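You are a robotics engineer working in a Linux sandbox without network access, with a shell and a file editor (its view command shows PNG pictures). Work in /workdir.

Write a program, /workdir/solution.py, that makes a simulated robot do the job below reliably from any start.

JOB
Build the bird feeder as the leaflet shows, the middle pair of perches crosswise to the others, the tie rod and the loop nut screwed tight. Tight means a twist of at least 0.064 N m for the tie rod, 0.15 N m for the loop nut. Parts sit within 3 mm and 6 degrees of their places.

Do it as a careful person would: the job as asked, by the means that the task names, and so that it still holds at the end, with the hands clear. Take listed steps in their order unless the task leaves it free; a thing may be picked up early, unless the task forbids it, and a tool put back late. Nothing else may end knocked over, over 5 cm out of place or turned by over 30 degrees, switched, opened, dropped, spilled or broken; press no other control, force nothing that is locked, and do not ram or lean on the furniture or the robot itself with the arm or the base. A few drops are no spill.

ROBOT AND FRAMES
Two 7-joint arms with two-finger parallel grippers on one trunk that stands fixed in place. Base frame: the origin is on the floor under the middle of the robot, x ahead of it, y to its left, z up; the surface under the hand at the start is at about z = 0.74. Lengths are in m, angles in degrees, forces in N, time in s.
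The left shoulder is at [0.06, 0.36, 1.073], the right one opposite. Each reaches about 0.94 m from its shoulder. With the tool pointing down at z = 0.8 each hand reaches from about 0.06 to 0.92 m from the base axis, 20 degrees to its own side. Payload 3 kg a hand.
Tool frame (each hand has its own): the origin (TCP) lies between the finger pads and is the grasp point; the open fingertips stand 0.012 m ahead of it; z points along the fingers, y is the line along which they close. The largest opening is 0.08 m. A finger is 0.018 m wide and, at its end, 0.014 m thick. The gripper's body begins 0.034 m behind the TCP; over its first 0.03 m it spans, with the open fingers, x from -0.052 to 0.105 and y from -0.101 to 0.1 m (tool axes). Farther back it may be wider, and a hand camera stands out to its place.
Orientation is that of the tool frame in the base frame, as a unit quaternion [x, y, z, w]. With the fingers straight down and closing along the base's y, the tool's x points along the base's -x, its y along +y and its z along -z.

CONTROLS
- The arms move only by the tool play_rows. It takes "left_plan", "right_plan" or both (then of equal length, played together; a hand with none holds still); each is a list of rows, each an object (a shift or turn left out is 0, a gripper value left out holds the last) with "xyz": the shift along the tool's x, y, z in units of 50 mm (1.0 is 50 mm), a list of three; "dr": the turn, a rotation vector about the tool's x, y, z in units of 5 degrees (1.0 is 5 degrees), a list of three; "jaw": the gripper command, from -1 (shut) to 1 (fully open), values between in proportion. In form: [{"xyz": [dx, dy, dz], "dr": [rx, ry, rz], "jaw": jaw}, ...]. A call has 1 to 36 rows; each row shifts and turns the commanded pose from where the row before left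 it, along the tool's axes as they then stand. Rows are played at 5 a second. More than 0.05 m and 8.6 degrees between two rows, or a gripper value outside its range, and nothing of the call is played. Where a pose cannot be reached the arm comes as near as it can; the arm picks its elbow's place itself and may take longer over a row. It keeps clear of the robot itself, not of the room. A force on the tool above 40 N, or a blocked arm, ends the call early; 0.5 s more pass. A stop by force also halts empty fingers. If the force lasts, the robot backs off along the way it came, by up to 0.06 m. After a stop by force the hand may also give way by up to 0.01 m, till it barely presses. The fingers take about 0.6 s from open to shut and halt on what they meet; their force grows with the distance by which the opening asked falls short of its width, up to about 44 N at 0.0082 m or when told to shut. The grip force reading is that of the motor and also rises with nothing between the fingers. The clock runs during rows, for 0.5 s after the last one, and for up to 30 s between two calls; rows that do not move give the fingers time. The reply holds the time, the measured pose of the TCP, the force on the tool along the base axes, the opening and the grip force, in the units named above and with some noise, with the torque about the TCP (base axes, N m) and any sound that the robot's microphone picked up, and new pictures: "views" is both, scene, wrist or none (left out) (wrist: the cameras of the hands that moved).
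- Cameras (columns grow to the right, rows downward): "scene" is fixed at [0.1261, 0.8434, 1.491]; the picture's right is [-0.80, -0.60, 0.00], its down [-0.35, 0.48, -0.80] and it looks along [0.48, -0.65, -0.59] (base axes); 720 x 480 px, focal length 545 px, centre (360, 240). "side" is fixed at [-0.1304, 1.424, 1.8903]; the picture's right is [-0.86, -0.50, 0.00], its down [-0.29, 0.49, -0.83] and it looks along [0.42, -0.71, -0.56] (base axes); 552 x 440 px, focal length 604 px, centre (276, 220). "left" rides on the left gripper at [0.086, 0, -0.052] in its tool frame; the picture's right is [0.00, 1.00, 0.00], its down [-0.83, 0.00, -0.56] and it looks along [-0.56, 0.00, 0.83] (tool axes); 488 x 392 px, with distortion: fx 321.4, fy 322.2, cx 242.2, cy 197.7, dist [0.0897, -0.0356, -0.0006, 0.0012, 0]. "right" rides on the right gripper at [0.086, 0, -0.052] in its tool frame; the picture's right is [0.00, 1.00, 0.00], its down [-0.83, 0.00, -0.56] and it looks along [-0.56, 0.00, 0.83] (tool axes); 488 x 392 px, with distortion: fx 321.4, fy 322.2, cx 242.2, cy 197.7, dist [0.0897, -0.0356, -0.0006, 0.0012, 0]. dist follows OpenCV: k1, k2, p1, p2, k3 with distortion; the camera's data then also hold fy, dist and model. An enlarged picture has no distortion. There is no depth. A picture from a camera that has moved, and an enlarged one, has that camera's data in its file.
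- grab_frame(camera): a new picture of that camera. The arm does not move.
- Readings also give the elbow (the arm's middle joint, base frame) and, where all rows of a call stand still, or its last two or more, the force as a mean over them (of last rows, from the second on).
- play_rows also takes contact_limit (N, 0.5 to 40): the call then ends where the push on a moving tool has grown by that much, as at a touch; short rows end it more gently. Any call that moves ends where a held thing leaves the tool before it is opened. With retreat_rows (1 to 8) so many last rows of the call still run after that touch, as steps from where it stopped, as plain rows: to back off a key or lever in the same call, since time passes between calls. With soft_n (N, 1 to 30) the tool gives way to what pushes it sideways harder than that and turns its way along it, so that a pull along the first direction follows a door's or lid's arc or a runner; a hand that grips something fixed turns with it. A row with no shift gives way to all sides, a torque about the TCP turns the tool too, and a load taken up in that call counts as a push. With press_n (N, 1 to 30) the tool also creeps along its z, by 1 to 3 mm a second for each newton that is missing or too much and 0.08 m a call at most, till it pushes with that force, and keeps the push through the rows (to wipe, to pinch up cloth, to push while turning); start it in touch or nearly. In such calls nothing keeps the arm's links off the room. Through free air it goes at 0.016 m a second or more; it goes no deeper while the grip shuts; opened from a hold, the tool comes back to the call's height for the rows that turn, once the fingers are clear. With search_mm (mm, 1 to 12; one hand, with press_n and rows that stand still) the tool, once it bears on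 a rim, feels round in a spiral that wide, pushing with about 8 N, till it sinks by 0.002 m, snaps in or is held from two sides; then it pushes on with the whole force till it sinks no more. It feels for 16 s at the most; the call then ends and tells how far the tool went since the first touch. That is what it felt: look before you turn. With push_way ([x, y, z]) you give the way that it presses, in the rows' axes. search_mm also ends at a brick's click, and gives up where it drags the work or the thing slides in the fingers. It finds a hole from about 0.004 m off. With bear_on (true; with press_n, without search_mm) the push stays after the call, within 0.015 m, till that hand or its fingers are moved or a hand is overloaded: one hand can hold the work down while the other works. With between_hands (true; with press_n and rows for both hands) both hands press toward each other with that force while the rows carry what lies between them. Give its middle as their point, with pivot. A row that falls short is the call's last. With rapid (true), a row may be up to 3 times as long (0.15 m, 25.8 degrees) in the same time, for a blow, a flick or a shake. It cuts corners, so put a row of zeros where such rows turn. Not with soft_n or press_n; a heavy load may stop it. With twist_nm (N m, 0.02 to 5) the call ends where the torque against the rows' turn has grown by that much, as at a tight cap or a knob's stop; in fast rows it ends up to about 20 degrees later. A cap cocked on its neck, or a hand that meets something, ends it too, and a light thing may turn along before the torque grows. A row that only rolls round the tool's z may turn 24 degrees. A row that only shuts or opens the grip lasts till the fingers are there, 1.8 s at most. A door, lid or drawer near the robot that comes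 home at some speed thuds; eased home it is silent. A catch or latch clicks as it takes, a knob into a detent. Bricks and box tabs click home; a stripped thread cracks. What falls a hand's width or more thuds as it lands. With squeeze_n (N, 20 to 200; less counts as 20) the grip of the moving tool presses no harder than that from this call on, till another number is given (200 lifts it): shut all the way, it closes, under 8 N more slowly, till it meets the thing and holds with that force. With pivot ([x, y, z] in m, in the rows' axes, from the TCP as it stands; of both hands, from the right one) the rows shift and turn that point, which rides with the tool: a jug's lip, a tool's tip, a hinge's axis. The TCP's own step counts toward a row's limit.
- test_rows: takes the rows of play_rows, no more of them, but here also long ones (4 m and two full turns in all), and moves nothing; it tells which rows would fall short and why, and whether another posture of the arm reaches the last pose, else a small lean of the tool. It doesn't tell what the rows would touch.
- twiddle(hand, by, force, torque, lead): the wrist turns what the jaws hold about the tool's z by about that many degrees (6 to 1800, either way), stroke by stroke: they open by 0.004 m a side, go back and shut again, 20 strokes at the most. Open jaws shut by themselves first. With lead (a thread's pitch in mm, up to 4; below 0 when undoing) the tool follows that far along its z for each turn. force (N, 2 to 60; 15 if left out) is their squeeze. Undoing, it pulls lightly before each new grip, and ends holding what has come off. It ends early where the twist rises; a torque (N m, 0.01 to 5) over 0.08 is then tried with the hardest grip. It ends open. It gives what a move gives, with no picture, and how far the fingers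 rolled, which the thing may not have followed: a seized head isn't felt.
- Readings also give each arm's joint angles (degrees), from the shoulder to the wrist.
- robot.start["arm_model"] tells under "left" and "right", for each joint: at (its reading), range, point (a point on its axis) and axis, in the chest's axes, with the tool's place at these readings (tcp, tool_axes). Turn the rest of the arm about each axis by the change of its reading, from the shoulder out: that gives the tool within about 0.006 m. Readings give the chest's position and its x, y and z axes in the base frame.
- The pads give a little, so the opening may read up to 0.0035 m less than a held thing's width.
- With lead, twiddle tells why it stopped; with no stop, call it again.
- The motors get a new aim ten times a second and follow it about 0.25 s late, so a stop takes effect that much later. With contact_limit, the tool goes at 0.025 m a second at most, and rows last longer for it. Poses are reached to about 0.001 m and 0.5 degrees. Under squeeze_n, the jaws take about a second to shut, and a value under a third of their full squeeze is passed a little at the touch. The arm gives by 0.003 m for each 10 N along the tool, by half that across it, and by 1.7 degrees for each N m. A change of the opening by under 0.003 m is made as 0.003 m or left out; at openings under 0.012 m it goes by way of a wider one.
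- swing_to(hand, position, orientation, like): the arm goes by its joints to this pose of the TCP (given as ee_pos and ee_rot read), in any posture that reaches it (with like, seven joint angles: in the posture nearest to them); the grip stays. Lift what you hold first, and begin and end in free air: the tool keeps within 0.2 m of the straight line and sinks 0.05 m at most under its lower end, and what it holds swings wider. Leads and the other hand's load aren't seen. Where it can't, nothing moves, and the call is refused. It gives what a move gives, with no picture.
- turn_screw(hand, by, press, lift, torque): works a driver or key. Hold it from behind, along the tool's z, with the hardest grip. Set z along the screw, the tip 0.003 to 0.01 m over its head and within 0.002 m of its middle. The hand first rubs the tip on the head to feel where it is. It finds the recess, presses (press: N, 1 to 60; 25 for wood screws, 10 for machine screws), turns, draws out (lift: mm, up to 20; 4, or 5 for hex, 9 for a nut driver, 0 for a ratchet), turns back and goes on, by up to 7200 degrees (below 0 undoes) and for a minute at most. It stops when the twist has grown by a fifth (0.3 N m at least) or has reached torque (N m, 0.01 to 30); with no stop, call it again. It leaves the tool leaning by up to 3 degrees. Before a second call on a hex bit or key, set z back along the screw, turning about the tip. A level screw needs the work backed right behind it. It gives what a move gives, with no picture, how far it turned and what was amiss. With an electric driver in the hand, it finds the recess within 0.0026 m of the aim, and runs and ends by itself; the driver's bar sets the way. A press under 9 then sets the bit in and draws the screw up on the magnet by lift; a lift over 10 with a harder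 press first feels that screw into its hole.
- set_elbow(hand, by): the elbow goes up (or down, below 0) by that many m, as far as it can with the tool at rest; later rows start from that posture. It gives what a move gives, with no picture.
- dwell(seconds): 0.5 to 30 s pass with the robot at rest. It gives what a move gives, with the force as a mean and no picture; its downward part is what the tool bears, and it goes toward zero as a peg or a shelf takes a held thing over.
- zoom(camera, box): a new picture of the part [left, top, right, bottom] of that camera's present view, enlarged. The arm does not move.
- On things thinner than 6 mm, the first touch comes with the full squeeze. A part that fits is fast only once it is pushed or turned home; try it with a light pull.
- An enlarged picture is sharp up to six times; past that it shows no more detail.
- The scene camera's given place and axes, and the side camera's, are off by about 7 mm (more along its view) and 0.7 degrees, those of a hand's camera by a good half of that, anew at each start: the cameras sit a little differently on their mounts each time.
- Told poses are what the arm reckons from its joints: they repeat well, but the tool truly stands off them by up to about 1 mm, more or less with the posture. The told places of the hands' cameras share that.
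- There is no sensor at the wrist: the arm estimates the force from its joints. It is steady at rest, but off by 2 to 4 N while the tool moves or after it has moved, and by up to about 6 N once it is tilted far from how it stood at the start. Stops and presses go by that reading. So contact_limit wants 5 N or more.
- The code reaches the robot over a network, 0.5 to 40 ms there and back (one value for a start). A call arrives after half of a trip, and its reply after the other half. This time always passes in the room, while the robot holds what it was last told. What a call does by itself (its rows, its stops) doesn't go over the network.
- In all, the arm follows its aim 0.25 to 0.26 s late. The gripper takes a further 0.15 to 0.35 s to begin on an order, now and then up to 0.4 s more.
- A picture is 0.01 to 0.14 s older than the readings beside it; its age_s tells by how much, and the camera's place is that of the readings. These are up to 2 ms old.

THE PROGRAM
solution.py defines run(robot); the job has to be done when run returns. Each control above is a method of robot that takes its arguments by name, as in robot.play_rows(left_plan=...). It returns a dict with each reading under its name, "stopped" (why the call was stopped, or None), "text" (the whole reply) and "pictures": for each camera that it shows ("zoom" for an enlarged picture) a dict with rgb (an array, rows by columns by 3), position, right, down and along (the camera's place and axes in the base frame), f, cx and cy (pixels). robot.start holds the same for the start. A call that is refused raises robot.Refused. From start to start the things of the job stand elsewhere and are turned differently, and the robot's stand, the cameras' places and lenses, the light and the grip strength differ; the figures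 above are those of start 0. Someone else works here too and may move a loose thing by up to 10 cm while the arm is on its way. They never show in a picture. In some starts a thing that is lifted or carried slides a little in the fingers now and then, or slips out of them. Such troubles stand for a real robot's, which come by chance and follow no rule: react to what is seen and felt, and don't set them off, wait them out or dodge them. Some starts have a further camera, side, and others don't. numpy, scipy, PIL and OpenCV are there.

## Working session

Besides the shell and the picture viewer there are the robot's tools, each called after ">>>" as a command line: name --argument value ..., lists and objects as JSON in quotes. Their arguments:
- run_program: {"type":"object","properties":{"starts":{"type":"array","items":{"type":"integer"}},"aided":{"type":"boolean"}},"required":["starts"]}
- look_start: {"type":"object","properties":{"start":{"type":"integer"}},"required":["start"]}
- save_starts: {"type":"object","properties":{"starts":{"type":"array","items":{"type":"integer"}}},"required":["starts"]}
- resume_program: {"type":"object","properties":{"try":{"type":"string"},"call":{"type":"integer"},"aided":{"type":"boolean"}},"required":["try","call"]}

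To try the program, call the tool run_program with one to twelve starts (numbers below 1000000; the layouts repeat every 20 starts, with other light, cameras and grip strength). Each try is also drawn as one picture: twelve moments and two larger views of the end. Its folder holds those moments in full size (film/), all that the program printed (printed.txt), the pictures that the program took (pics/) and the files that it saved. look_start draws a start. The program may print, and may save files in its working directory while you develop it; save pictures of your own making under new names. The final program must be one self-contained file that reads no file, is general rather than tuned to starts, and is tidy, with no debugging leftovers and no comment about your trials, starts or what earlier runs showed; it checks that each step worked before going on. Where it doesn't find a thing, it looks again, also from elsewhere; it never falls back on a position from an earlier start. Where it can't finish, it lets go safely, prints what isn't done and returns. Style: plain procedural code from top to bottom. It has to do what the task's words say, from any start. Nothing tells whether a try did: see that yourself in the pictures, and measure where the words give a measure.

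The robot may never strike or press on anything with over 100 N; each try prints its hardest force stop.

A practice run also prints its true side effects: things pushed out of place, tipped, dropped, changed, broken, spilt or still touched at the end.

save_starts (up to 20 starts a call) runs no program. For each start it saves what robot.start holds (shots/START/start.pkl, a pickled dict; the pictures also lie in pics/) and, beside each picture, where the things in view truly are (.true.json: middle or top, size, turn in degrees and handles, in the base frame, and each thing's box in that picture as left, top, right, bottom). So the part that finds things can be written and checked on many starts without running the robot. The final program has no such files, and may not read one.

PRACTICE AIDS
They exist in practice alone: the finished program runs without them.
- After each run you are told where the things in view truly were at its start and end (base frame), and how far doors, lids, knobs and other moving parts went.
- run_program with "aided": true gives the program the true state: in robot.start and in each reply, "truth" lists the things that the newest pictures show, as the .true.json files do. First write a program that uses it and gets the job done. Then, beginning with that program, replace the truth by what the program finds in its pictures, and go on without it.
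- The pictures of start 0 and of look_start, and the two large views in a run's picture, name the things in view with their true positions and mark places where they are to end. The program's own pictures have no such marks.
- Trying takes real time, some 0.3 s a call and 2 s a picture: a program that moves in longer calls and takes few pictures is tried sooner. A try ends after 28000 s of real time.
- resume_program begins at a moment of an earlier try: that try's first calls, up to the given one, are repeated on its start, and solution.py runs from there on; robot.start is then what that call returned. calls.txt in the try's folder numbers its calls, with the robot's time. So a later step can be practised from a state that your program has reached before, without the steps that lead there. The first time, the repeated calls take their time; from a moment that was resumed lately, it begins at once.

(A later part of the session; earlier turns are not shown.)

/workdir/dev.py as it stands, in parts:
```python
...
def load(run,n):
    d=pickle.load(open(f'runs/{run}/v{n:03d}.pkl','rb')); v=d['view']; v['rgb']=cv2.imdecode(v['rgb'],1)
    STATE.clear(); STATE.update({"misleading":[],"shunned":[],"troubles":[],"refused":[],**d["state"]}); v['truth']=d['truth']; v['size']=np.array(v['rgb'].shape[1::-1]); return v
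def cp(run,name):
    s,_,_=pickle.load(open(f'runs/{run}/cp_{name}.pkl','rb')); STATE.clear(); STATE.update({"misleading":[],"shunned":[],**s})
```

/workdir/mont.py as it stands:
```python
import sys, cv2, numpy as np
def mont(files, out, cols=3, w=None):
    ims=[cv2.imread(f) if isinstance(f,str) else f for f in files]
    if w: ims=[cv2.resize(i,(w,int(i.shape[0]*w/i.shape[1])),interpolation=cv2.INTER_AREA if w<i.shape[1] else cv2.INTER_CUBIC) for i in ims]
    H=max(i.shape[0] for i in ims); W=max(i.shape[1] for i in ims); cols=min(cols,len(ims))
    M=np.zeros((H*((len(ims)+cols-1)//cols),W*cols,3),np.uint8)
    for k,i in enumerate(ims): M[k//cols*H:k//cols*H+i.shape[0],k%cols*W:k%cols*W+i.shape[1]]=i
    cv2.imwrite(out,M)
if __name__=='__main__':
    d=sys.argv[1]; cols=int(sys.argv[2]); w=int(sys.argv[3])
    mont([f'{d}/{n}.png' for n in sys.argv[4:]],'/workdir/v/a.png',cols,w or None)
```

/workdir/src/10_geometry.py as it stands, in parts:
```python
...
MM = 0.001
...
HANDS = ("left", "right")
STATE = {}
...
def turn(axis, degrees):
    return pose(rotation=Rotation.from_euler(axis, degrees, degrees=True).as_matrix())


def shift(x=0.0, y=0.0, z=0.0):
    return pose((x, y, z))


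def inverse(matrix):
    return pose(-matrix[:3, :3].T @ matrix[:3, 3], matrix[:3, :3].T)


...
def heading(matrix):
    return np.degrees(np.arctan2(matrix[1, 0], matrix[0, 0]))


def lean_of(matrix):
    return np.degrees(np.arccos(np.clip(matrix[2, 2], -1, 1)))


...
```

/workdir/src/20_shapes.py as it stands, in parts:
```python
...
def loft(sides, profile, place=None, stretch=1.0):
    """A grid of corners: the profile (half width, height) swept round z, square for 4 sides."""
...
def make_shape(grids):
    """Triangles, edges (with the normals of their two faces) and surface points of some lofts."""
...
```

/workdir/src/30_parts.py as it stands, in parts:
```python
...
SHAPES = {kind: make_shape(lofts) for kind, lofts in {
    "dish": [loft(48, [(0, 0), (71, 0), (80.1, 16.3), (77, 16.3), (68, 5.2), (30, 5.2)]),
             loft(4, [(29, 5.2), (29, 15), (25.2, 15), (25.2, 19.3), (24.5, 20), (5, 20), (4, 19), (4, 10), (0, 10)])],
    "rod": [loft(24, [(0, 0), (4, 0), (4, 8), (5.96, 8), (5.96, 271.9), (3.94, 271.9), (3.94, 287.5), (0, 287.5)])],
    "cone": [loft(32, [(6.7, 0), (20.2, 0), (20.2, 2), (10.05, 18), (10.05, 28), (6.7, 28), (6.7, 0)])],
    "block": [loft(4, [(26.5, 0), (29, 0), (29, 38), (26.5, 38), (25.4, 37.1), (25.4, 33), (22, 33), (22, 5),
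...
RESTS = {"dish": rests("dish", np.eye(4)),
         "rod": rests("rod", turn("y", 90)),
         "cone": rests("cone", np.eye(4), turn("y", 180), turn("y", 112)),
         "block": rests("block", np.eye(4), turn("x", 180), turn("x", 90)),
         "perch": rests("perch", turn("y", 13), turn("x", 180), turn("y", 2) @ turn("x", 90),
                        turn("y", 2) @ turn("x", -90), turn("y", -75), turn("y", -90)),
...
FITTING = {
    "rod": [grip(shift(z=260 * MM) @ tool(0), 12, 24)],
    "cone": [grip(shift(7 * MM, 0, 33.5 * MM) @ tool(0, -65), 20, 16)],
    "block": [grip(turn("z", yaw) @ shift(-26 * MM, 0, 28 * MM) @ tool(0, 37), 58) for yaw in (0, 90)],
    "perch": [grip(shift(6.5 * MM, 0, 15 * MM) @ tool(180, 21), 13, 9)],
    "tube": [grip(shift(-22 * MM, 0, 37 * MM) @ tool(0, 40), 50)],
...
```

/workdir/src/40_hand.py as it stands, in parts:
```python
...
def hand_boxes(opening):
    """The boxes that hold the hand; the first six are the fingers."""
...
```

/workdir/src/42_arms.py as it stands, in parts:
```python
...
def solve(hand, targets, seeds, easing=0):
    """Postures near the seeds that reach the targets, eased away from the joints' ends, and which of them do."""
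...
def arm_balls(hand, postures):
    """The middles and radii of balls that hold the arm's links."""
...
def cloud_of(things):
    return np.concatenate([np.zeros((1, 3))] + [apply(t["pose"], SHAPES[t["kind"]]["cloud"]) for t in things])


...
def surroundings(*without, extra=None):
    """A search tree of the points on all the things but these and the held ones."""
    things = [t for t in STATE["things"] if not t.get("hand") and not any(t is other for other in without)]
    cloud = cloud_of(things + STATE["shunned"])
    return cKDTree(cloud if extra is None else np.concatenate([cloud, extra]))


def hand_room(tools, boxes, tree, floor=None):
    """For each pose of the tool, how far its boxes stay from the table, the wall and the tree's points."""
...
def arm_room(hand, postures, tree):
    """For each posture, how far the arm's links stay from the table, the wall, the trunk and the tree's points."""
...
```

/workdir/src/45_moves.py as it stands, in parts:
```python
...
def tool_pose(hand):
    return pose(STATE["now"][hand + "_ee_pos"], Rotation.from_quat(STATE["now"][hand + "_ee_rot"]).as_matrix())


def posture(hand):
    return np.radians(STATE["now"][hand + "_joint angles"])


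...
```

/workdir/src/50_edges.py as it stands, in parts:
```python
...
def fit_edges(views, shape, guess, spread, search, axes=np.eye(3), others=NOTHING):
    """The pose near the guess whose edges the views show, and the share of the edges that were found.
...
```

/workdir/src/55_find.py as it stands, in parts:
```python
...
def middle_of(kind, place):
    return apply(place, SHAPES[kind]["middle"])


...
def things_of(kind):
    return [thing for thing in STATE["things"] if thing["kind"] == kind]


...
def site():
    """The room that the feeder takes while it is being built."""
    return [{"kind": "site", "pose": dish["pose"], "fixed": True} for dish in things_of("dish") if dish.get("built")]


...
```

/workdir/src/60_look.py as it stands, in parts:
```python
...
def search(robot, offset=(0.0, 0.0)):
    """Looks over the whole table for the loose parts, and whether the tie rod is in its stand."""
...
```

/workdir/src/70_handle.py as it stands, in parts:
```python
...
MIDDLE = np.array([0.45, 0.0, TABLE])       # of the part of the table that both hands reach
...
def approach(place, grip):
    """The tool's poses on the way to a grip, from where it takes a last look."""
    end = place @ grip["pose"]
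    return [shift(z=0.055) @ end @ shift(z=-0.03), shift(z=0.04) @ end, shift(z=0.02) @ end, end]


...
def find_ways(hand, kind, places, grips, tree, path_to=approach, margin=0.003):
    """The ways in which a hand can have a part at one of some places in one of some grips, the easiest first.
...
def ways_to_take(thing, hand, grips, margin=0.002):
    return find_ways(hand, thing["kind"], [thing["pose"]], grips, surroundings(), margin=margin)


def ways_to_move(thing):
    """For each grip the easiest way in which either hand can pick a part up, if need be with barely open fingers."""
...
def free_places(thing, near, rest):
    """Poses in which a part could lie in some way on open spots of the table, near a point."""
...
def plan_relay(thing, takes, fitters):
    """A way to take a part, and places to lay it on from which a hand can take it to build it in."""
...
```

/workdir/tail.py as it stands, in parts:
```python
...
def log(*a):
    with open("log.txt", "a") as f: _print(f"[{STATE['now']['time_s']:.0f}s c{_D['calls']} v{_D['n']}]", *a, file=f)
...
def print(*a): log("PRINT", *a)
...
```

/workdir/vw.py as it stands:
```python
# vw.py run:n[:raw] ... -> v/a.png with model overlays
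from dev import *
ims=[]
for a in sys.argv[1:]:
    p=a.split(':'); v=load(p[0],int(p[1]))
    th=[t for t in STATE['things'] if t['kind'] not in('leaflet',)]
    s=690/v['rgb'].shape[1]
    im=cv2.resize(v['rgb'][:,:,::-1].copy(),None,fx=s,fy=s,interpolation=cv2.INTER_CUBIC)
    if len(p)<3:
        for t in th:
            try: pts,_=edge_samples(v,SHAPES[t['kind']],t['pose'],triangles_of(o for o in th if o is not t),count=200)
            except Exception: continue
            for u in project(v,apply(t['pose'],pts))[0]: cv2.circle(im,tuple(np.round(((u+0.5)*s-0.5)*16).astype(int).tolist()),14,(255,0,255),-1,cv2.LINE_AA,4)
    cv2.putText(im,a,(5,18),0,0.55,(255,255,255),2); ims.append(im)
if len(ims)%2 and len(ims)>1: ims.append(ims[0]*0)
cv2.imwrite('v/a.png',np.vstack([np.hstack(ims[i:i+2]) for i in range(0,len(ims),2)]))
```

```bash
cd /workdir && cat > t60.py <<'EOF'
from dev import *
cp('033_start52','fail')
show=lambda t:(t['kind'],middle_of(t['kind'],t['pose']).round(3),round(heading(t['pose'])),round(lean_of(t['pose'])),t.get('fixed'),t.get('built'))
for t in STATE['things']: print(show(t))
th=[t for t in things_of('perch') if not t.get('fixed')][0]
print(STATE['troubles'])
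for h in HANDS:
    print(h,[(round(w['cost'],2)) for w in ways_to_take(th,h,FITTING['perch'])], [(round(w['cost'],2)) for w in ways_to_take(th,h,FITTING['perch'],0.0005)])
g=FITTING['perch'][0]
P=np.array(approach(th['pose'],g))
print(hand_room(P,hand_boxes(g['opening']),surroundings()),hand_room(P,hand_boxes(g['opening']),surroundings(th)),hand_room(P,hand_boxes(g['opening']),surroundings(th),-1))
print(th['pose'][2,3], RESTS['perch'][0][2,3])
v=load('033_start52',99)
v=load('033_start52',100)
th=[t for t in things_of('perch') if not t.get('fixed')][0]
P=np.array(approach(th['pose'],g))
print(hand_room(P,hand_boxes(g['opening']),surroundings()),hand_room(P,hand_boxes(g['opening']),surroundings(th)),hand_room(P,hand_boxes(g['opening']),surroundings(th),-1))
EOF
python t60.py
```

```text
('leaflet', array([0.826, 0.323, 0.879]), 5, 1, True, None)
('rack', array([ 0.618, -0.11 ,  0.77 ]), 66, 0, True, None)
('dish', array([0.418, 0.015, 0.75 ]), -30, 0, None, True)
('block', array([0.681, 0.102, 0.758]), 82, 0, None, None)
('block', array([0.498, 0.191, 0.759]), 89, 0, None, None)
('tube', array([0.58 , 0.392, 0.765]), 23, 0, None, None)
('tube', array([0.609, 0.284, 0.766]), 82, 0, None, None)
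('cone', array([0.407, 0.486, 0.753]), 2, 0, None, None)
('block', array([0.368, 0.275, 0.759]), 81, 0, None, None)
('tube', array([0.345, 0.396, 0.766]), 40, 0, None, None)
('roof', array([ 0.406, -0.209,  0.761]), 4, 0, None, None)
('nut', array([ 0.641, -0.351,  0.75 ]), -21, 104, None, None)
('rod', array([0.418, 0.015, 0.896]), -30, 0, None, True)
('perch', array([ 0.501, -0.1  ,  0.746]), -90, 13, True, None)
('block', array([ 0.63 , -0.622,  0.769]), -10, 90, None, None)
('perch', array([ 0.62 , -0.28 ,  0.747]), -45, 13, True, None)
('perch', array([0.56 , 0.08 , 0.747]), -90, 13, True, None)
('perch', array([0.481, 0.42 , 0.747]), 90, 13, True, None)
('perch', array([0.42 , 0.36 , 0.747]), 0, 13, True, None)
('perch', array([ 0.559, -0.02 ,  0.748]), -180, 13, None, None)
[]
left [] []
right [] []
[0. 0. 0. 0.] [0. 0. 0. 0.] [0. 0. 0. 0.]
0.7531638015462382 0.7516178749300131
[0. 0. 0. 0.] [0. 0. 0. 0.] [0. 0. 0. 0.]
```

```bash
cd /workdir && cat > t60.py <<'EOF'
from dev import *
cp('033_start52','fail')
th=[t for t in things_of('perch') if not t.get('fixed')][0]
fitters=dict.fromkeys(HANDS,FITTING['perch'])
takes=ways_to_move(th); print(len(takes))
kind, tree = th["kind"], surroundings(th, extra=cloud_of(site()))
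places = free_places(th, MIDDLE, RESTS[kind][0])
print([middle_of(kind,p)[:2].round(2).tolist() for p in places[::8]])
goals = sorted((way for hand, grips in fitters.items() for way in find_ways(hand, kind, places, grips, tree)),key=cost_of)
print([(g['hand'],g['number'],round(g['cost'],2)) for g in goals])
print(plan_relay(th,takes,fitters))
print(STATE['area'].points[STATE['area'].convex_hull[:,0]])
EOF
python t60.py
```

```text
22
[[0.56, -0.02], [0.4, 0.16], [0.6, 0.18], [0.5, -0.18], [0.48, 0.3], [0.52, 0.36]]
[('left', 17, np.float64(0.74)), ('left', 22, np.float64(1.67)), ('left', 11, np.float64(1.92))]
None
[[ 0.4066 -0.2085]
 [ 0.6497 -0.3323]
 [ 0.4065  0.4847]
 [ 0.5808  0.3921]
 [ 0.4066 -0.2085]
 [ 0.5808  0.3921]]
```

```bash
cd /workdir && cat > t61.py <<'EOF'
from dev import *
v=load('033_start32',78)
th=[t for t in STATE['things'] if t.get('hand')][0]
g=th['grip']; print(g)
T=tool_pose('right'); print(T, np.degrees(posture('right')))
v=load('033_start32',77)
print(tool_pose('right'), np.degrees(posture('right')))
th=min(things_of('perch'),key=lambda t:np.linalg.norm(t['pose'][:2,3]-T[:2,3]))
P=np.array(approach(th['pose'],g))
print(P[-1])
for b in hand_boxes(g['opening']): print(hand_room(P,[b],surroundings(th)),hand_room(P,[b],surroundings(th),-1))
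show=lambda t:(t['kind'],middle_of(t['kind'],t['pose']).round(3),round(heading(t['pose'])),round(lean_of(t['pose'])),t.get('fixed'),t.get('built'))
for t in STATE['things']: print(show(t))
EOF
python t61.py; python vw.py 033_start32:76 033_start32:77
```

```text
{'pose': array([[ 1.   ,  0.   , -0.   ,  0.   ],
       [ 0.   ,  1.   ,  0.   ,  0.   ],
       [ 0.   ,  0.   ,  1.   , -0.003],
       [ 0.   ,  0.   ,  0.   ,  1.   ]]), 'width': 0.013000000000000001, 'opening': 0.027}
[[ 0.325  -0.9457 -0.0058  0.4596]
 [-0.9457 -0.325   0.0091 -0.0829]
 [-0.0105  0.0026 -0.9999  0.8323]
 [ 0.      0.      0.      1.    ]] [-20.5  26.3  50.6 137.6 -39.8  31.3 -46.4]
[[ 0.3318 -0.9434  0.0007  0.4604]
 [-0.9433 -0.3318  0.0044 -0.0837]
 [-0.0039 -0.0021 -1.      0.838 ]
 [ 0.      0.      0.      1.    ]] [-22.   25.9  52.3 137.7 -40.1  32.1 -46.6]
[[ 0.3282 -0.9446 -0.0015  0.4602]
 [-0.9446 -0.3282  0.0012 -0.0833]
 [-0.0016  0.0011 -1.      0.7526]
 [ 0.      0.      0.      1.    ]]
[0.025  0.025  0.0217 0.0017] [0.025  0.025  0.022  0.0209]
[0.025  0.025  0.025  0.0191] [0.025  0.025  0.025  0.0209]
[0.025  0.025  0.025  0.0228] [0.025  0.025  0.025  0.0228]
[0.025  0.0222 0.0067 0.0016] [0.025  0.0222 0.0067 0.0048]
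[0.025  0.025  0.0177 0.0008] [0.025  0.025  0.0177 0.0008]
[0.025  0.025  0.025  0.0059] [0.025  0.025  0.025  0.0059]
[0.025  0.025  0.025  0.0229] [0.025  0.025  0.025  0.0229]
[0.025 0.025 0.025 0.025] [0.025 0.025 0.025 0.025]
[0.025 0.025 0.025 0.025] [0.025 0.025 0.025 0.025]
[0.025 0.025 0.025 0.025] [0.025 0.025 0.025 0.025]
[0.025 0.025 0.025 0.025] [0.025 0.025 0.025 0.025]
[0.025 0.025 0.025 0.025] [0.025 0.025 0.025 0.025]
('leaflet', array([0.826, 0.316, 0.869]), 5, 2, True, None)
('rack', array([ 0.616, -0.11 ,  0.77 ]), 67, 0, True, None)
('dish', array([0.415, 0.015, 0.75 ]), -26, 0, None, True)
('block', array([0.679, 0.101, 0.759]), 82, 0, None, None)
('block', array([0.496, 0.191, 0.759]), 90, 0, None, None)
('tube', array([0.608, 0.284, 0.766]), 82, 0, None, None)
('tube', array([0.579, 0.393, 0.766]), 23, 1, None, None)
('block', array([0.367, 0.275, 0.759]), 81, 0, None, None)
('cone', array([0.405, 0.486, 0.753]), 1, 0, None, None)
('tube', array([0.344, 0.397, 0.766]), 40, 0, None, None)
('roof', array([ 0.406, -0.21 ,  0.76 ]), 5, 0, None, None)
('nut', array([ 0.642, -0.352,  0.749]), -27, 105, None, None)
('block', array([ 0.76 , -0.62 ,  0.769]), -42, 90, None, None)
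('rod', array([0.414, 0.016, 0.897]), -26, 0, None, True)
('perch', array([ 0.5  , -0.099,  0.747]), -90, 13, True, None)
('perch', array([ 0.532, -0.129,  0.745]), 30, 90, None, None)
('tube', array([0.248, 0.395, 0.766]), -90, 89, None, None)
('perch', array([0.46 , 0.361, 0.747]), 45, 13, True, None)
('perch', array([0.441, 0.26 , 0.747]), 45, 13, True, None)
('perch', array([ 0.639, -0.261,  0.748]), -45, 13, True, None)
('perch', array([0.44 , 0.42 , 0.747]), -90, 13, None, None)
('perch', array([ 0.468, -0.105,  0.75 ]), -71, 180, None, None)
```

View /workdir/v/a.png

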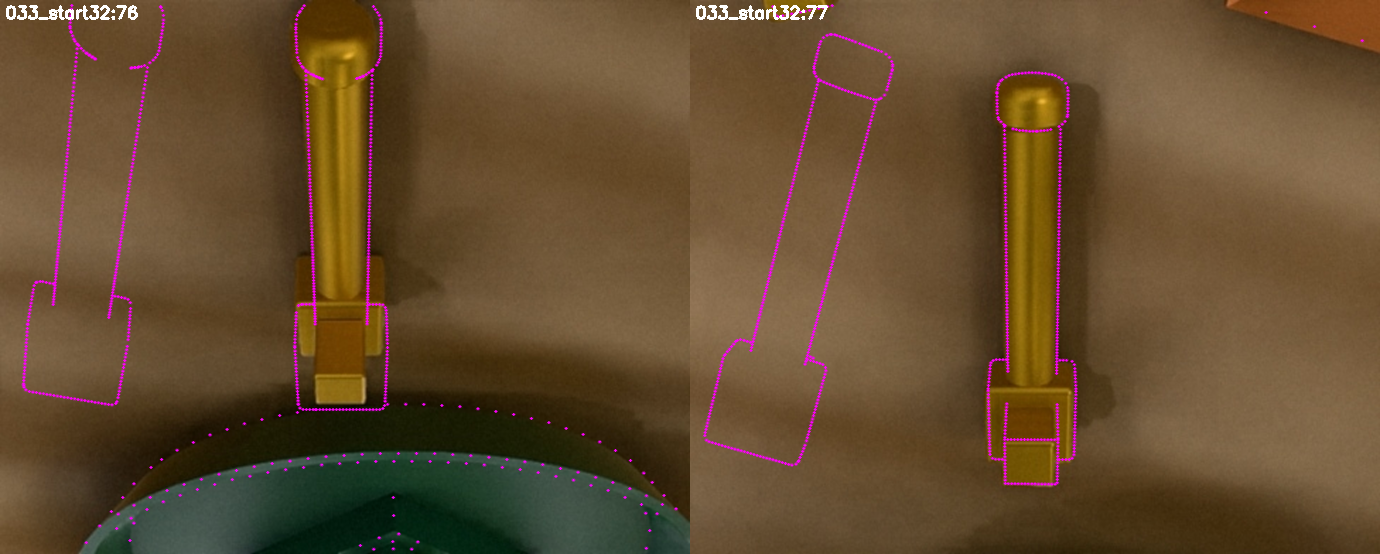

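```bash
cd /workdir && cat >> t61.py <<'EOF'
q,ok=solve('right',P,[posture('right')]*4)
print(np.degrees(q).round(1),arm_room('right',q,surroundings()))
m,r=arm_balls('right',q[-1:]); rod=cKDTree(cloud_of(things_of('rod')))
print(np.c_[m[0],rod.query(m[0])[0]-r])
EOF
python t61.py | tail -18; grep -h -m2 -A1 "passed its limit" runs/0*/printed.txt | head -5 | cut -c1-600
```

```text
('perch', array([ 0.468, -0.105,  0.75 ]), -71, 180, None, None)
[[-21.9  25.9  52.2 137.6 -40.   32.3 -46.5]
 [-14.6  32.   43.2 135.4 -48.4  28.9 -40.7]
 [-11.7  34.6  39.5 134.2 -51.6  27.4 -38.4]
 [ -8.8  37.2  36.  132.8 -54.5  25.8 -36.3]] [0.025 0.025 0.025 0.025]
[[ 0.1545 -0.3745  1.199   0.411 ]
 [ 0.249  -0.3892  1.3248  0.4383]
 [ 0.3089 -0.3494  1.2844  0.3682]
 [ 0.4604 -0.0836  0.9126  0.0542]
 [ 0.4605 -0.0837  0.9726  0.0543]
 [ 0.3772 -0.1501  0.9597  0.1039]
 [ 0.4919 -0.1854  0.9595  0.1501]
 [ 0.3728 -0.1989  1.0587  0.1551]
 [ 0.4684 -0.2284  1.0585  0.1864]
 [ 0.4346 -0.1677  0.9596  0.1186]
 [ 0.4092 -0.2512  1.1396  0.2108]
 [ 0.399  -0.2846  1.2116  0.2722]
 [ 0.3889 -0.3179  1.2836  0.3401]]
move left [0.5829 0.0831 0.75  ] err [ 0.2  1.9 10. ] 0.33 F [-1.0, 3.9, -2.5] gap 0.0101 t 177.9 stopped in row 15 (left hand): the force on the tool passed its limit at 43 N (the readings are from after the stop); the commanded pose is now the measured one
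    ["left joints allow a turn about the tool's z of: [180.0, -40.0]", 'stops so far: 1, the hardest at 43 N', 'stopped in row 15 (left hand): the force on the tool passed its limit at 43 N (the readings are from after the stop); the commanded pose is now the measured one'] {'right': ([-1.2, -1.3, 0.0], [0.04, 0.02, 0.06], [0.5936, 0.0272, 1.0135])}
    ["left joints allow a turn about the tool's z of: [180.0, -40.0]", 'stops so far: 2, the hardest at 46 N', 'stopped in row 3 (left hand): the force on the tool passed its limit at 46 N (the readings are from after the stop); the commanded pose is now the measured one'] {'right': ([-0.7, -1.6, 0.0], [0.04, 0.13, 0.02], [0.5937, 0.0271, 1.0134])}
```

```bash
cd /workdir && sed -n 22,52p src/20_shapes.py; sed -n 45,162p src/50_edges.py; grep -vE "^\S+ \S+ \S+ +fit" runs/033_start55/log.txt | cut -c1-200 | head -24
```

```text
    rings = [(0, 0, 0), *rings, *((core, r, height - z) for core, r, z in rings[::-1]), (0, 0, height)]
    angles = [(x, y, k * np.pi / 2 + a) for k, (x, y) in enumerate(((1, 1), (-1, 1), (-1, -1), (1, -1))) for a in arc]
    return np.array([[(core * x + r * np.cos(a), core * y + r * np.sin(a), z) for x, y, a in angles + angles[:1]]
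                     for core, r, z in rings]) * MM


def make_shape(grids):
    """Triangles, edges (with the normals of their two faces) and surface points of some lofts."""
    triangles, ends, normals, cloud = [], [], [], []
    for grid in grids:
        a, b, c, d = grid[:-1, :-1], grid[:-1, 1:], grid[1:, 1:], grid[1:, :-1]
        face = unit(np.cross(c - a, d - b))
        triangles += [np.stack(corners, -2).reshape(-1, 3, 3) for corners in ((a, b, c), (a, c, d))]
        rings = slice(None) if np.allclose(grid[0], grid[-1]) else slice(1, None)
        ends += [np.stack([a, d], -2).reshape(-1, 2, 3), np.stack([a, b], -2)[rings].reshape(-1, 2, 3)]
        normals += [np.stack([face, np.roll(face, 1, 1)], -2).reshape(-1, 2, 3),
                    np.stack([face, np.roll(face, 1, 0)], -2)[rings].reshape(-1, 2, 3)]
        for p, q, r, s in zip(*(corner.reshape(-1, 3) for corner in (a, b, c, d))):
            u = np.linspace(0, 1, 2 + int(max(np.linalg.norm(q - p), np.linalg.norm(r - s)) / 0.004))[:, None, None]
            v = np.linspace(0, 1, 2 + int(np.linalg.norm(s - p) / 0.004))[None, :, None]
            cloud.append(((p + u * (q - p)) * (1 - v) + (s + u * (r - s)) * v).reshape(-1, 3))
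    triangles, ends, normals, cloud = map(np.concatenate, (triangles, ends, normals, cloud))
    area = np.linalg.norm(np.cross(triangles[:, 1] - triangles[:, 0], triangles[:, 2] - triangles[:, 0]), axis=1)
    corners = np.concatenate([grid.reshape(-1, 3) for grid in grids])
    middle = (corners.min(0) + corners.max(0)) / 2
    cloud = cloud[np.unique(np.round(cloud / 0.004), axis=0, return_index=True)[1]]
    return {"triangles": triangles[area > 1e-10], "ends": ends, "normals": normals, "corners": corners,
            "crease": np.sum(normals[:, 0] * normals[:, 1], 1) < 0.85, "cloud": cloud, "middle": middle,
            "radius": np.linalg.norm(corners - middle, axis=1).max()}


        return np.zeros((2, 0, 3))
    seen = project(view, apply(place, ends))[0]
    length = np.minimum(np.linalg.norm(seen[:, 1] - seen[:, 0], axis=1), 600) + 1e-9
    total = np.cumsum(length)
    along = np.arange(0.5, min(2 * count, total[-1])) / min(2 * count, total[-1]) * total[-1]
    index = np.minimum(np.searchsorted(total, along), len(ends) - 1)
    direction = ends[index, 1] - ends[index, 0]
    points, direction = ends[index, 1] - direction * ((total[index] - along) / length[index])[:, None], unit(direction)
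    keep = inside(view, project(view, apply(place, points))[0], 3)
    if keep.any():
        triangles = np.concatenate([apply(place, shape["triangles"]), view["screens"], others])
        keep[keep] = ~hidden(view, apply(place, points[keep]), triangles)
    return points[keep], direction[keep]


def edge_normals(view, place, points, directions):
    pixels = project(view, apply(place, points))[0]
    along = unit(project(view, apply(place, points + directions * 1e-4))[0] - pixels)
    return pixels, along[:, ::-1] * [1, -1]


def edge_strength(view, pixels, normals):
    """How clearly (0 to 1) the picture has an edge with these normals at these pixels."""
    if "slopes" not in view:
        image = cv2.GaussianBlur(np.sqrt(view["rgb"].astype(np.float32) + 10) * 22, (0, 0), 1.0)
        slopes = [cv2.Sobel(image, cv2.CV_32F, *order, ksize=3) / 8 for order in ((1, 0), (0, 1))]
        view["slopes"] = slopes
        view["grain"] = max(0.25, float(np.median(np.linalg.norm(slopes[0], axis=2))))
    x, y = pixels[..., 0].astype(np.float32), pixels[..., 1].astype(np.float32)
    dx, dy = (cv2.remap(slope, x, y, cv2.INTER_LINEAR) for slope in view["slopes"])
    nx, ny = normals[:, 0, None, None], normals[:, 1, None, None]
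    across = np.linalg.norm(dx * nx + dy * ny, axis=-1) - 0.7 * np.linalg.norm(dx * ny - dy * nx, axis=-1)
    across = np.maximum(across - view["grain"], 0)
    return across / (across + 3 * view["grain"] + 1.5)


def match_edges(view, pixels, normals, reach):
    """For each point the offset along its normal to the likeliest edge within reach, and that edge's strength."""
    steps = np.arange(-int(2 * reach) - 4, int(2 * reach) + 5) * 0.5
    strength = edge_strength(view, pixels[:, None] + normals[:, None] * steps[:, None], normals)
    before, here, after = strength[:, :-2], strength[:, 1:-1], strength[:, 2:]
    merit = here * ((here > before) & (here >= after)) * np.exp(-(steps[1:-1] / reach) ** 2)
    best = (np.arange(len(pixels)), merit.argmax(1))
    fine = 0.25 * (after[best] - before[best]) / np.maximum(2 * here[best] - before[best] - after[best], 1e-6)
    return steps[1:-1][best[1]] + np.clip(fine, -0.25, 0.25), here[best] * (merit[best] > 0)


def edge_slopes(view, place, points, normals):
    """How far (pixels) each edge moves with a shift and a turn (base axes, about the place's origin)."""
    world = apply(place, points)
    local = (world - view["pose"][:3, 3]) @ view["pose"][:3, :3]
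    slope = np.column_stack([normals, -np.sum(normals * local[:, :2], 1) / local[:, 2]]) * view["f"] / local[:, 2:]
    slope = slope @ view["pose"][:3, :3].T
    return np.hstack([slope, np.cross(world - place[:3, 3], slope)])


def rough_offsets(view, pixels, normals, slopes, reach):
    """Offsets that lay the points best on edges: a slide within reach, and the two likeliest changes of outline."""
    pitch = max(1.5, reach / 11)
    steps = np.arange(-round(reach / pitch), round(reach / pitch) + 1) * pitch
    slides = np.stack(np.meshgrid(steps, steps), -1).reshape(-1, 2)
    slopes = slopes - normals @ np.linalg.lstsq(normals, slopes, rcond=None)[0]
    modes, sizes = np.linalg.svd(slopes, full_matrices=False)[:2]
    counts = np.minimum((sizes[:2] / np.sqrt(len(pixels)) * 0.8).astype(int), (5, 3))
    every, best = slice(None, None, 1 + len(pixels) // 130), (-1.0, None)
    for steps in np.ndindex(*(2 * counts + 1)):
        amounts = (steps - counts) * 1.7 / (counts + 0.5)
        offsets = modes[:, :2] @ (sizes[:2] * amounts)
        score = edge_strength(view, (pixels + normals * offsets[:, None])[every, None] + slides, normals[every]).mean(0)
        score *= 1 - 0.15 * np.sum(slides ** 2, 1) / reach ** 2 - 0.03 * amounts @ amounts
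        if score.max() > best[0]:
            best = (score.max(), offsets + normals @ slides[score.argmax()])
    return best[1]


def edge_equations(view, place, points, directions, reach):
    """Weighted equations for the shift and turn that lay each point on the likeliest edge within reach."""
    pixels, normals = edge_normals(view, place, points, directions)
    offsets, strength = match_edges(view, pixels, normals, reach)
    trust = strength / (1 + (offsets / (0.4 * reach)) ** 2)
    scale = np.sqrt(trust * 40 / max(len(points), 150)) / max(0.3 * reach, 0.5)
    return edge_slopes(view, place, points, normals) * scale[:, None], offsets * scale


def rough_equations(view, place, points, directions, basis, search):
    pixels, normals = edge_normals(view, place, points, directions)
    slopes = edge_slopes(view, place, points, normals)
    reach = max(search * view["f"] / project(view, apply(place, points))[1].mean(), 2.0)
    scale = 5 / np.sqrt(max(len(points), 150))
    return slopes * scale, rough_offsets(view, pixels, normals, slopes @ basis, reach) * scale


def fit_edges(views, shape, guess, spread, search, axes=np.eye(3), others=NOTHING):
    """The pose near the guess whose edges the views show, and the share of the edges that were found.

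    spread: how far the guess may be off along (m) and about (degrees) the base's axes, or the given ones.
    search: how far (m) from the guess the edges are looked for. others: triangles that may hide edges.
    """
    basis = np.kron(np.eye(2), axes) * np.r_[spread[:3], np.radians(spread[3:])]
    amounts, place = np.zeros(6), guess
    for stage in (None, 5.0, 3.5, 2.5, 1.8):
        samples = [(view, *edge_samples(view, shape, place, others)) for view in views]
        samples = [sample for sample in samples if len(sample[1]) >= 12]
        if not samples:
            return guess, 0.0
        for _ in range(3 if stage else 1):
            equations = [edge_equations(view, place, *edges, stage) if stage
                         else rough_equations(view, place, *edges, basis, search) for view, *edges in samples]
            matrix, offsets = np.vstack([e[0] for e in equations]) @ basis, np.concatenate([e[1] for e in equations])
            amounts = amounts + np.linalg.solve(matrix.T @ matrix + np.eye(6), matrix.T @ offsets - amounts)
            change = basis @ amounts
            place = pose(guess[:3, 3] + change[:3], twist(change)[:3, :3] @ guess[:3, :3])
    matches = [match_edges(view, *edge_normals(view, place, points, directions), 1.5)
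               for view, points, directions in samples]
    found = np.mean(np.concatenate([(np.abs(offset) < 1.2) & (strength > 0.2) for offset, strength in matches]))
    return place, float(found)


[71s c40 v18] checkpoint s0 cpu 37 real 171
[71s c40 v18] STEP 0 rod
[98s c44 v19]   sharpen right rod err [-2.8 -0.  -0.2] lean 0.5/0 yaw 52.9/-96.0
[104s c48 v19]   grasp right rod 0.012
[106s c49 v19] PRINT Fitting the rod: the rod has slid in the fingers.
[106s c49 v19] checkpoint h1 cpu 43 real 207
[116s c54 v21]   located err [0.7 1.  0. ] lean 0.0/0 yaw -4.0/86.0
[116s c55 v22]   hold err [ 0.3  1.4 23.8] lean 0.8/0 yaw 0.2/-152.0
[126s c61 v24]   hold err [-1.2  3.6 21.3] lean 0.4/2 yaw -94.2/109.0
[126s c61 v24]   support err [-0.8  1.3 -0.4] lean 0.0/0 yaw -4.3/86.0
[126s c62 v24]   ! play_rows stopped in row 3 (right hand): the force on the tool changed by as much as was asked; the  
[128s c63 v24]   ! play_rows stopped in row 4 (right hand): the force on the tool changed by as much as was asked; the  
[129s c63 v24]   descend False [ 2.4 -0.3 29.7] [0.1, -0.6, -1.5]
[138s c66 v24]   stroke 290 271 [0.6081 0.0209 1.0428] [-0.1, -2.0, 0.2] 0.05
[141s c71 v25]   caught False
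[150s c74 v26] PRINT Fitting the rod: the dish isn't where it was seen.
[150s c74 v26] checkpoint h2 cpu 46 real 256
[152s c76 v26]   ! swing_to stopped (right hand): the held thing left the tool; the commanded pose is now the measured 
[154s c77 v26] PRINT Fitting the rod: the rod has slipped out of the fingers.
[154s c77 v26] checkpoint h3 cpu 46 real 260
[166s c83 v28]   located err [0.4 1.5 0. ] lean 0.0/0 yaw -44.4/136.0
[166s c83 v28]   at place None
[209s c105 v39]   looked rod [('rod', 0.52, 'err [-35.8   3.   -5.2] lean 90.6/94 yaw -4.5/83.0')]
[217s c108 v40]   sharpen right rod err [-32.5   1.6  -1.1] lean 87.4/94 yaw 175.5/83.0
```

```bash
cd /workdir && cat > t62.py <<'EOF'
from dev import *
import re
SHAPES['rod ends']=make_shape([loft(24, [(0, 0), (4, 0), (4, 8), (5.96, 8), (5.96, 20)]), loft(24,[(5.96, 266), (5.96, 271.9), (3.94, 271.9), (3.94, 287.5), (0, 287.5)])])
def scan(views,guess,rng):
    out=[]
    for s in rng:
        p,sh=fit_edges(views,SHAPES['rod ends'],guess@shift(z=s*MM),(.002,.002,.002,.4,.4,.01),.003,guess[:3,:3])
        out.append((round(float((inverse(guess)@p)[2,3]/MM),1),round(sh,2)))
    return out
for run in ['033_start55','033_start52','033_start32','033_start30','033_start31','033_start33','033_start47','033_start53']:
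    L=open(f'runs/{run}/log.txt').read()
    n=int(re.search(r'v(\d+)\]   hold',L).group(1))
    v=load(run,n); rod=things_of('rod')[0]
    t=time.time(); print(run,n,scan([v],rod['pose'],range(-28,13,4)),round(time.time()-t,1))
vs=[load('033_start55',n) for n in (37,38,39)]; rod=things_of('rod')[0]
m=shift(*SHAPES['rod']['middle'])
for g in (rod['pose'],rod['pose']@m@turn('x',180)@inverse(m)):
    print(scan(vs[:1],g,range(-48,49,4)))
    print(scan(vs[1:],g,range(-48,49,4)))
EOF
python t62.py
```

```text
033_start55 22 [(-27.4, 0.57), (-24.7, 0.62), (-22.7, 0.64), (-17.6, 0.44), (-11.8, 0.48), (-5.4, 0.65), (-3.6, 0.6), (0.2, 0.49), (3.5, 0.45), (7.6, 0.38), (11.8, 0.44)] 0.2
033_start52 20 [(-29.6, 0.42), (-27.3, 0.39), (-19.2, 0.35), (-17.2, 0.35), (-12.0, 0.29), (-7.1, 0.4), (-3.2, 0.45), (0.2, 0.61), (3.5, 0.49), (7.8, 0.5), (11.3, 0.72)] 0.2
033_start32 20 [(-29.5, 0.35), (-26.3, 0.29), (-21.3, 0.51), (-17.0, 0.45), (-11.8, 0.48), (-9.1, 0.43), (-5.0, 0.44), (-0.5, 0.59), (2.7, 0.55), (7.0, 0.63), (10.9, 0.82)] 0.3
033_start30 20 [(-28.9, 0.45), (-27.1, 0.46), (-19.7, 0.44), (-15.7, 0.49), (-13.6, 0.44), (-7.2, 0.47), (-6.3, 0.49), (-0.0, 0.78), (3.5, 0.82), (7.2, 0.78), (11.0, 0.81)] 0.2
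033_start31 20 [(-29.8, 0.46), (-25.8, 0.44), (-21.8, 0.39), (-14.3, 0.38), (-11.7, 0.45), (-6.6, 0.41), (-3.2, 0.44), (0.1, 0.46), (1.3, 0.58), (7.8, 0.65), (11.5, 0.62)] 0.2
033_start33 20 [(-31.0, 0.43), (-26.3, 0.41), (-21.2, 0.38), (-17.0, 0.46), (-11.9, 0.48), (-6.9, 0.44), (-4.2, 0.47), (1.1, 0.69), (2.6, 0.63), (7.3, 0.71), (11.0, 0.76)] 0.2
033_start47 20 [(-30.3, 0.35), (-25.6, 0.21), (-21.2, 0.31), (-16.3, 0.3), (-11.5, 0.32), (-6.7, 0.46), (-6.1, 0.45), (0.3, 0.6), (3.7, 0.79), (7.6, 0.64), (11.4, 0.7)] 0.2
033_start53 20 [(-29.3, 0.43), (-26.0, 0.39), (-21.6, 0.34), (-14.0, 0.42), (-10.7, 0.41), (-6.3, 0.41), (-4.9, 0.47), (0.2, 0.46), (1.9, 0.58), (7.3, 0.64), (11.1, 0.68)] 0.2
[(-49.4, 0.23), (-40.7, 0.47), (-39.3, 0.51), (-34.4, 0.55), (-33.0, 0.5), (-32.2, 0.54), (-23.2, 0.39), (-22.4, 0.38), (-15.5, 0.21), (-10.1, 0.24), (-7.4, 0.25), (-0.7, 0.32), (0.3, 0.36), (1.4, 0.33), (8.1, 0.34), (16.4, 0.35), (17.1, 0.33), (18.1, 0.36), (23.9, 0.23), (24.8, 0.32), (33.9, 0.34), (35.7, 0.32), (40.4, 0.31), (41.3, 0.31), (47.3, 0.22)]
[(-48.9, 0.37), (-41.7, 0.37), (-40.4, 0.43), (-31.8, 0.37), (-32.0, 0.44), (-31.5, 0.44), (-23.7, 0.39), (-21.5, 0.36), (-17.7, 0.28), (-9.4, 0.24), (-7.2, 0.24), (-2.0, 0.24), (0.7, 0.24), (2.5, 0.25), (9.9, 0.24), (12.4, 0.23), (15.3, 0.24), (21.7, 0.26), (22.6, 0.18), (27.3, 0.16), (32.8, 0.22), (37.2, 0.21), (39.2, 0.29), (43.0, 0.35), (47.3, 0.33)]
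[(-48.2, 0.28), (-44.8, 0.29), (-40.8, 0.23), (-33.5, 0.28), (-32.8, 0.26), (-25.5, 0.36), (-24.2, 0.37), (-23.3, 0.31), (-11.6, 0.36), (-10.2, 0.38), (-9.4, 0.39), (-1.2, 0.42), (-0.6, 0.41), (0.1, 0.36), (7.6, 0.27), (13.4, 0.24), (15.4, 0.27), (17.8, 0.25), (29.3, 0.46), (30.3, 0.5), (30.8, 0.5), (40.0, 0.64), (40.7, 0.61), (41.1, 0.62), (43.0, 0.48)]
[(-48.3, 0.28), (-42.6, 0.28), (-40.6, 0.27), (-35.6, 0.24), (-32.1, 0.18), (-27.3, 0.21), (-26.9, 0.25), (-21.3, 0.21), (-13.7, 0.21), (-13.8, 0.18), (-6.3, 0.25), (-4.4, 0.26), (-1.6, 0.25), (0.9, 0.23), (7.5, 0.25), (13.9, 0.21), (16.5, 0.25), (20.9, 0.22), (25.8, 0.33), (29.4, 0.42), (33.9, 0.44), (40.5, 0.63), (38.7, 0.43), (38.8, 0.5), (49.0, 0.4)]
```

```bash
cd /workdir && python vw.py 033_start52:20 033_start55:22 033_start52:21 033_start55:23
```

```text
(no output)
```

View /workdir/v/a.png

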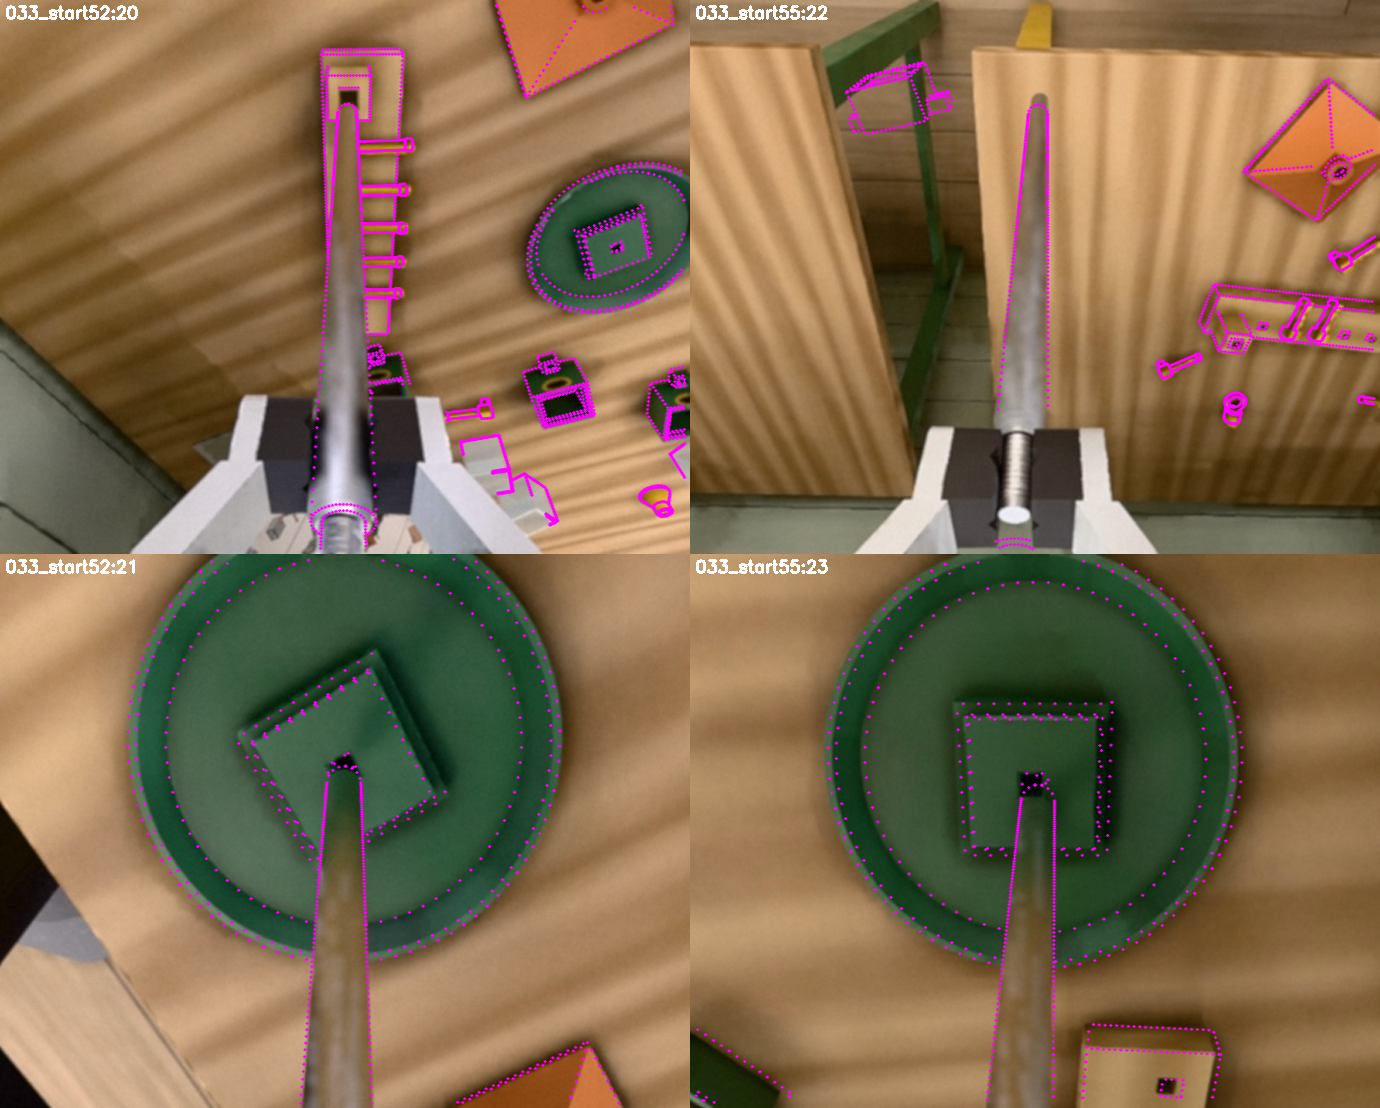

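```bash
cd /workdir && for f in runs/03*_start*/log.txt runs/02[6-9]_start*/log.txt; do grep -m1 "descend" $f | sed 's/.*descend//' | cut -c1-60; done | awk '{printf "%s | ", $0; if (NR%3==0) print ""}'
```

```text
 False [0.2 0.9 8.2] [0.4, 3.3, 0.6] |  False [0.9 0.4 8.7] [1.7, 0.1, 0.1] |  False [1.  1.4 8.1] [0.7, -0.3, 0.9] | 
 False [ 0.9 -0.8  7.3] [-1.6, -0.1, 0.0] |  False [0.6 1.3 8.6] [0.4, -0.2, -0.1] |  False [0.5 0.1 7.9] [-3.2, 0.9, 1.0] | 
 False [1.3 0.8 8.1] [-0.1, -2.8, -1.3] |  False [0.4 0.2 7.8] [2.7, 0.9, -0.1] |  False [0.  0.3 8.7] [-0.8, -1.7, 0.8] | 
 False [0.5 0.4 8.7] [-2.5, -2.4, 0.9] |  False [0.5 1.2 8.2] [0.2, 2.8, 0.5] |  False [-0.3 -0.2  7.9] [0.1, 2.0, -0.2] | 
 False [0.6 0.3 7.5] [-2.3, 0.6, 0.8] |  False [1.  2.1 8.4] [0.5, 3.1, 15.7] |  False [0.  0.8 8.7] [-3.7, -0.3, 1.0] | 
 False [0.1 0.9 6.9] [-0.4, 0.6, 0.4] |  False [0.2 0.4 8.7] [-1.3, -0.7, 0.6] |  False [-0.5  0.9  6.6] [-1.2, 0.9, -2.1] | 
 False [-0.1  0.1  8.8] [0.1, 0.4, 1.1] |  False [1.1 0.4 8.1] [3.1, 1.3, -1.7] |  False [-0.4  0.5  8.7] [1.9, 0.6, 0.3] | 
 False [0.6 0.1 8.1] [-1.5, 2.8, 1.3] |  False [0.3 0.1 8.6] [-0.1, 0.3, 6.6] |  False [ 2.4 -0.3 29.7] [0.1, -0.6, -1.5] | 
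 False [ 0.7 -0.3 13.3] [0.1, 0.0, 0.8] |  False [ 0.5 -0.   8.2] [-2.1, 0.1, 1.3] |  False [-0.2 -0.   8.2] [-0.9, -2.6, -0.6] | 
 False [ 0.  -0.4  8.1] [2.0, 0.1, 0.6] |  False [0.3 0.1 8.5] [-1.2, 0.7, -0.5] |  False [1.  0.6 8. ] [1.4, -0.6, 0.5] | 
 False [-0.   0.1  8.3] [-0.9, -0.9, -0.1] |  False [-0.2  0.4  8.1] [-0.2, -1.4, 0.6] |  False [-0.5  0.3  7.9] [-0.5, -0.5, 0.0] | 
 False [-0.   0.5  7.3] [-0.2, 0.2, 0.4] |  False [0.  0.2 8.4] [1.5, 0.3, 2.5] | 
```

```bash
cd /workdir && grep -H "looked rod" runs/*/log.txt | cut -c1-170
```

```text
runs/025_start22/log.txt:[400s c227 v98]   looked rod []
runs/025_start22/log.txt:[555s c325 v142]   looked rod []
runs/027_start14/log.txt:[151s c81 v32]   looked rod [('rod', 0.78, 'err [ 1.7 -2.9 -7.6] lean 92.2/94 yaw -170.7/-78.0')]
runs/027_start15/log.txt:[166s c80 v32]   looked rod [('rod', 0.72, 'err [1.6 0.4 1.1] lean 88.6/90 yaw 178.8/-91.0')]
runs/027_start17/log.txt:[146s c79 v32]   looked rod [('rod', 0.69, 'err [  8.    5.9 -21. ] lean 89.6/99 yaw 7.7/-83.0')]
runs/027_start18/log.txt:[149s c82 v32]   looked rod [('rod', 0.6, 'err [-0.2  1.1 -5.3] lean 97.0/98 yaw -159.4/-69.0')]
runs/033_start55/log.txt:[209s c105 v39]   looked rod [('rod', 0.52, 'err [-35.8   3.   -5.2] lean 90.6/94 yaw -4.5/83.0')]
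```

```bash
cd /workdir && cat > t62.py <<'EOF'
from dev import *
SHAPES['rod ends']=make_shape([loft(24, [(0, 0), (4, 0), (4, 8), (5.96, 8), (5.96, 20)]), loft(24,[(5.96, 266), (5.96, 271.9), (3.94, 271.9), (3.94, 287.5), (0, 287.5)])])
m=shift(*SHAPES['rod']['middle'])
for run,n in [('027_start14',32),('027_start15',32),('027_start17',32),('027_start18',32),('033_start55',39)]:
    vs=[load(run,k) for k in (n-2,n-1,n)]; rod=things_of('rod')[0]
    c=[t['centre'] for t in vs[0]['truth'] if t['name']=='tie rod'][0]
    print(run)
    for spread,search in (((.002,.002,.002,.4,.4,.01),.003),((.008,.008,.002,2,2,.01),.004)):
      for views in (vs[:1],vs[1:]):
        out=[]
        for g in (rod['pose'],rod['pose']@m@turn('x',180)@inverse(m)):
            fits=[fit_edges(views,SHAPES['rod ends'],g@shift(z=s*MM),spread,search,g[:3,:3]) for s in range(-60,61,4)]
            p,sh=max(fits,key=lambda f:f[1]); out.append((round(sh,2),((middle_of('rod',p)-c)*1000).round(0),round(lean_of(p))))
        print('  ',spread[0],len(views),out)
EOF
python t62.py
```

```text
027_start14
   0.002 1 [(0.86, array([  3.,  -4., -12.]), 91), (0.58, array([  2.,  -4., -11.]), 89)]
   0.002 2 [(0.67, array([  3.,  -5., -12.]), 91), (0.6, array([ -4.,  -6., -13.]), 90)]
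   0.008 1 [(0.85, array([  3.,  -5., -12.]), 91), (0.53, array([  3.,  -5., -14.]), 90)]
   0.008 2 [(0.66, array([  3.,  -6., -17.]), 89), (0.59, array([ -4.,  -6., -14.]), 90)]
027_start15
   0.002 1 [(0.74, array([ 2.,  1., -1.]), 90), (0.7, array([ 9.,  1., -2.]), 90)]
   0.002 2 [(0.66, array([ 0., -0., -1.]), 90), (0.58, array([ 9.,  1., -1.]), 90)]
   0.008 1 [(0.77, array([ 1.,  1., -4.]), 92), (0.68, array([ 16.,   3., -12.]), 91)]
   0.008 2 [(0.69, array([ 2., -0.,  2.]), 88), (0.63, array([10.,  0.,  2.]), 92)]
027_start17
   0.002 1 [(0.67, array([  9.,   6., -21.]), 90), (0.64, array([  2.,   6., -21.]), 90)]
   0.002 2 [(0.41, array([  8.,   5., -20.]), 90), (0.4, array([  1.,   6., -26.]), 89)]
   0.008 1 [(0.69, array([  9.,   6., -20.]), 90), (0.7, array([  4.,   8., -33.]), 91)]
   0.008 2 [(0.5, array([  1.,   3., -14.]), 96), (0.46, array([-4.,  1., -5.]), 84)]
027_start18
   0.002 1 [(0.74, array([ 1.,  2., -7.]), 97), (0.58, array([-6., -1., -5.]), 84)]
   0.002 2 [(0.74, array([ 0.,  2., -7.]), 96), (0.61, array([-7., -1., -5.]), 83)]
   0.008 1 [(0.74, array([  3.,   3., -13.]), 96), (0.63, array([-6., -1., -4.]), 84)]
   0.008 2 [(0.75, array([ 1.,  2., -8.]), 96), (0.6, array([-8., -2., -3.]), 83)]
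033_start55
   0.002 1 [(0.55, array([-2.,  1., -8.]), 90), (0.64, array([ 4.,  0., -6.]), 90)]
   0.002 2 [(0.44, array([-4.,  1., -8.]), 89), (0.63, array([  5.,   2., -15.]), 91)]
   0.008 1 [(0.57, array([-4.,  0., -5.]), 90), (0.77, array([  5.,   2., -14.]), 92)]
   0.008 2 [(0.55, array([-10.,  -1.,  -1.]), 86), (0.65, array([  2.,   1., -10.]), 93)]
```

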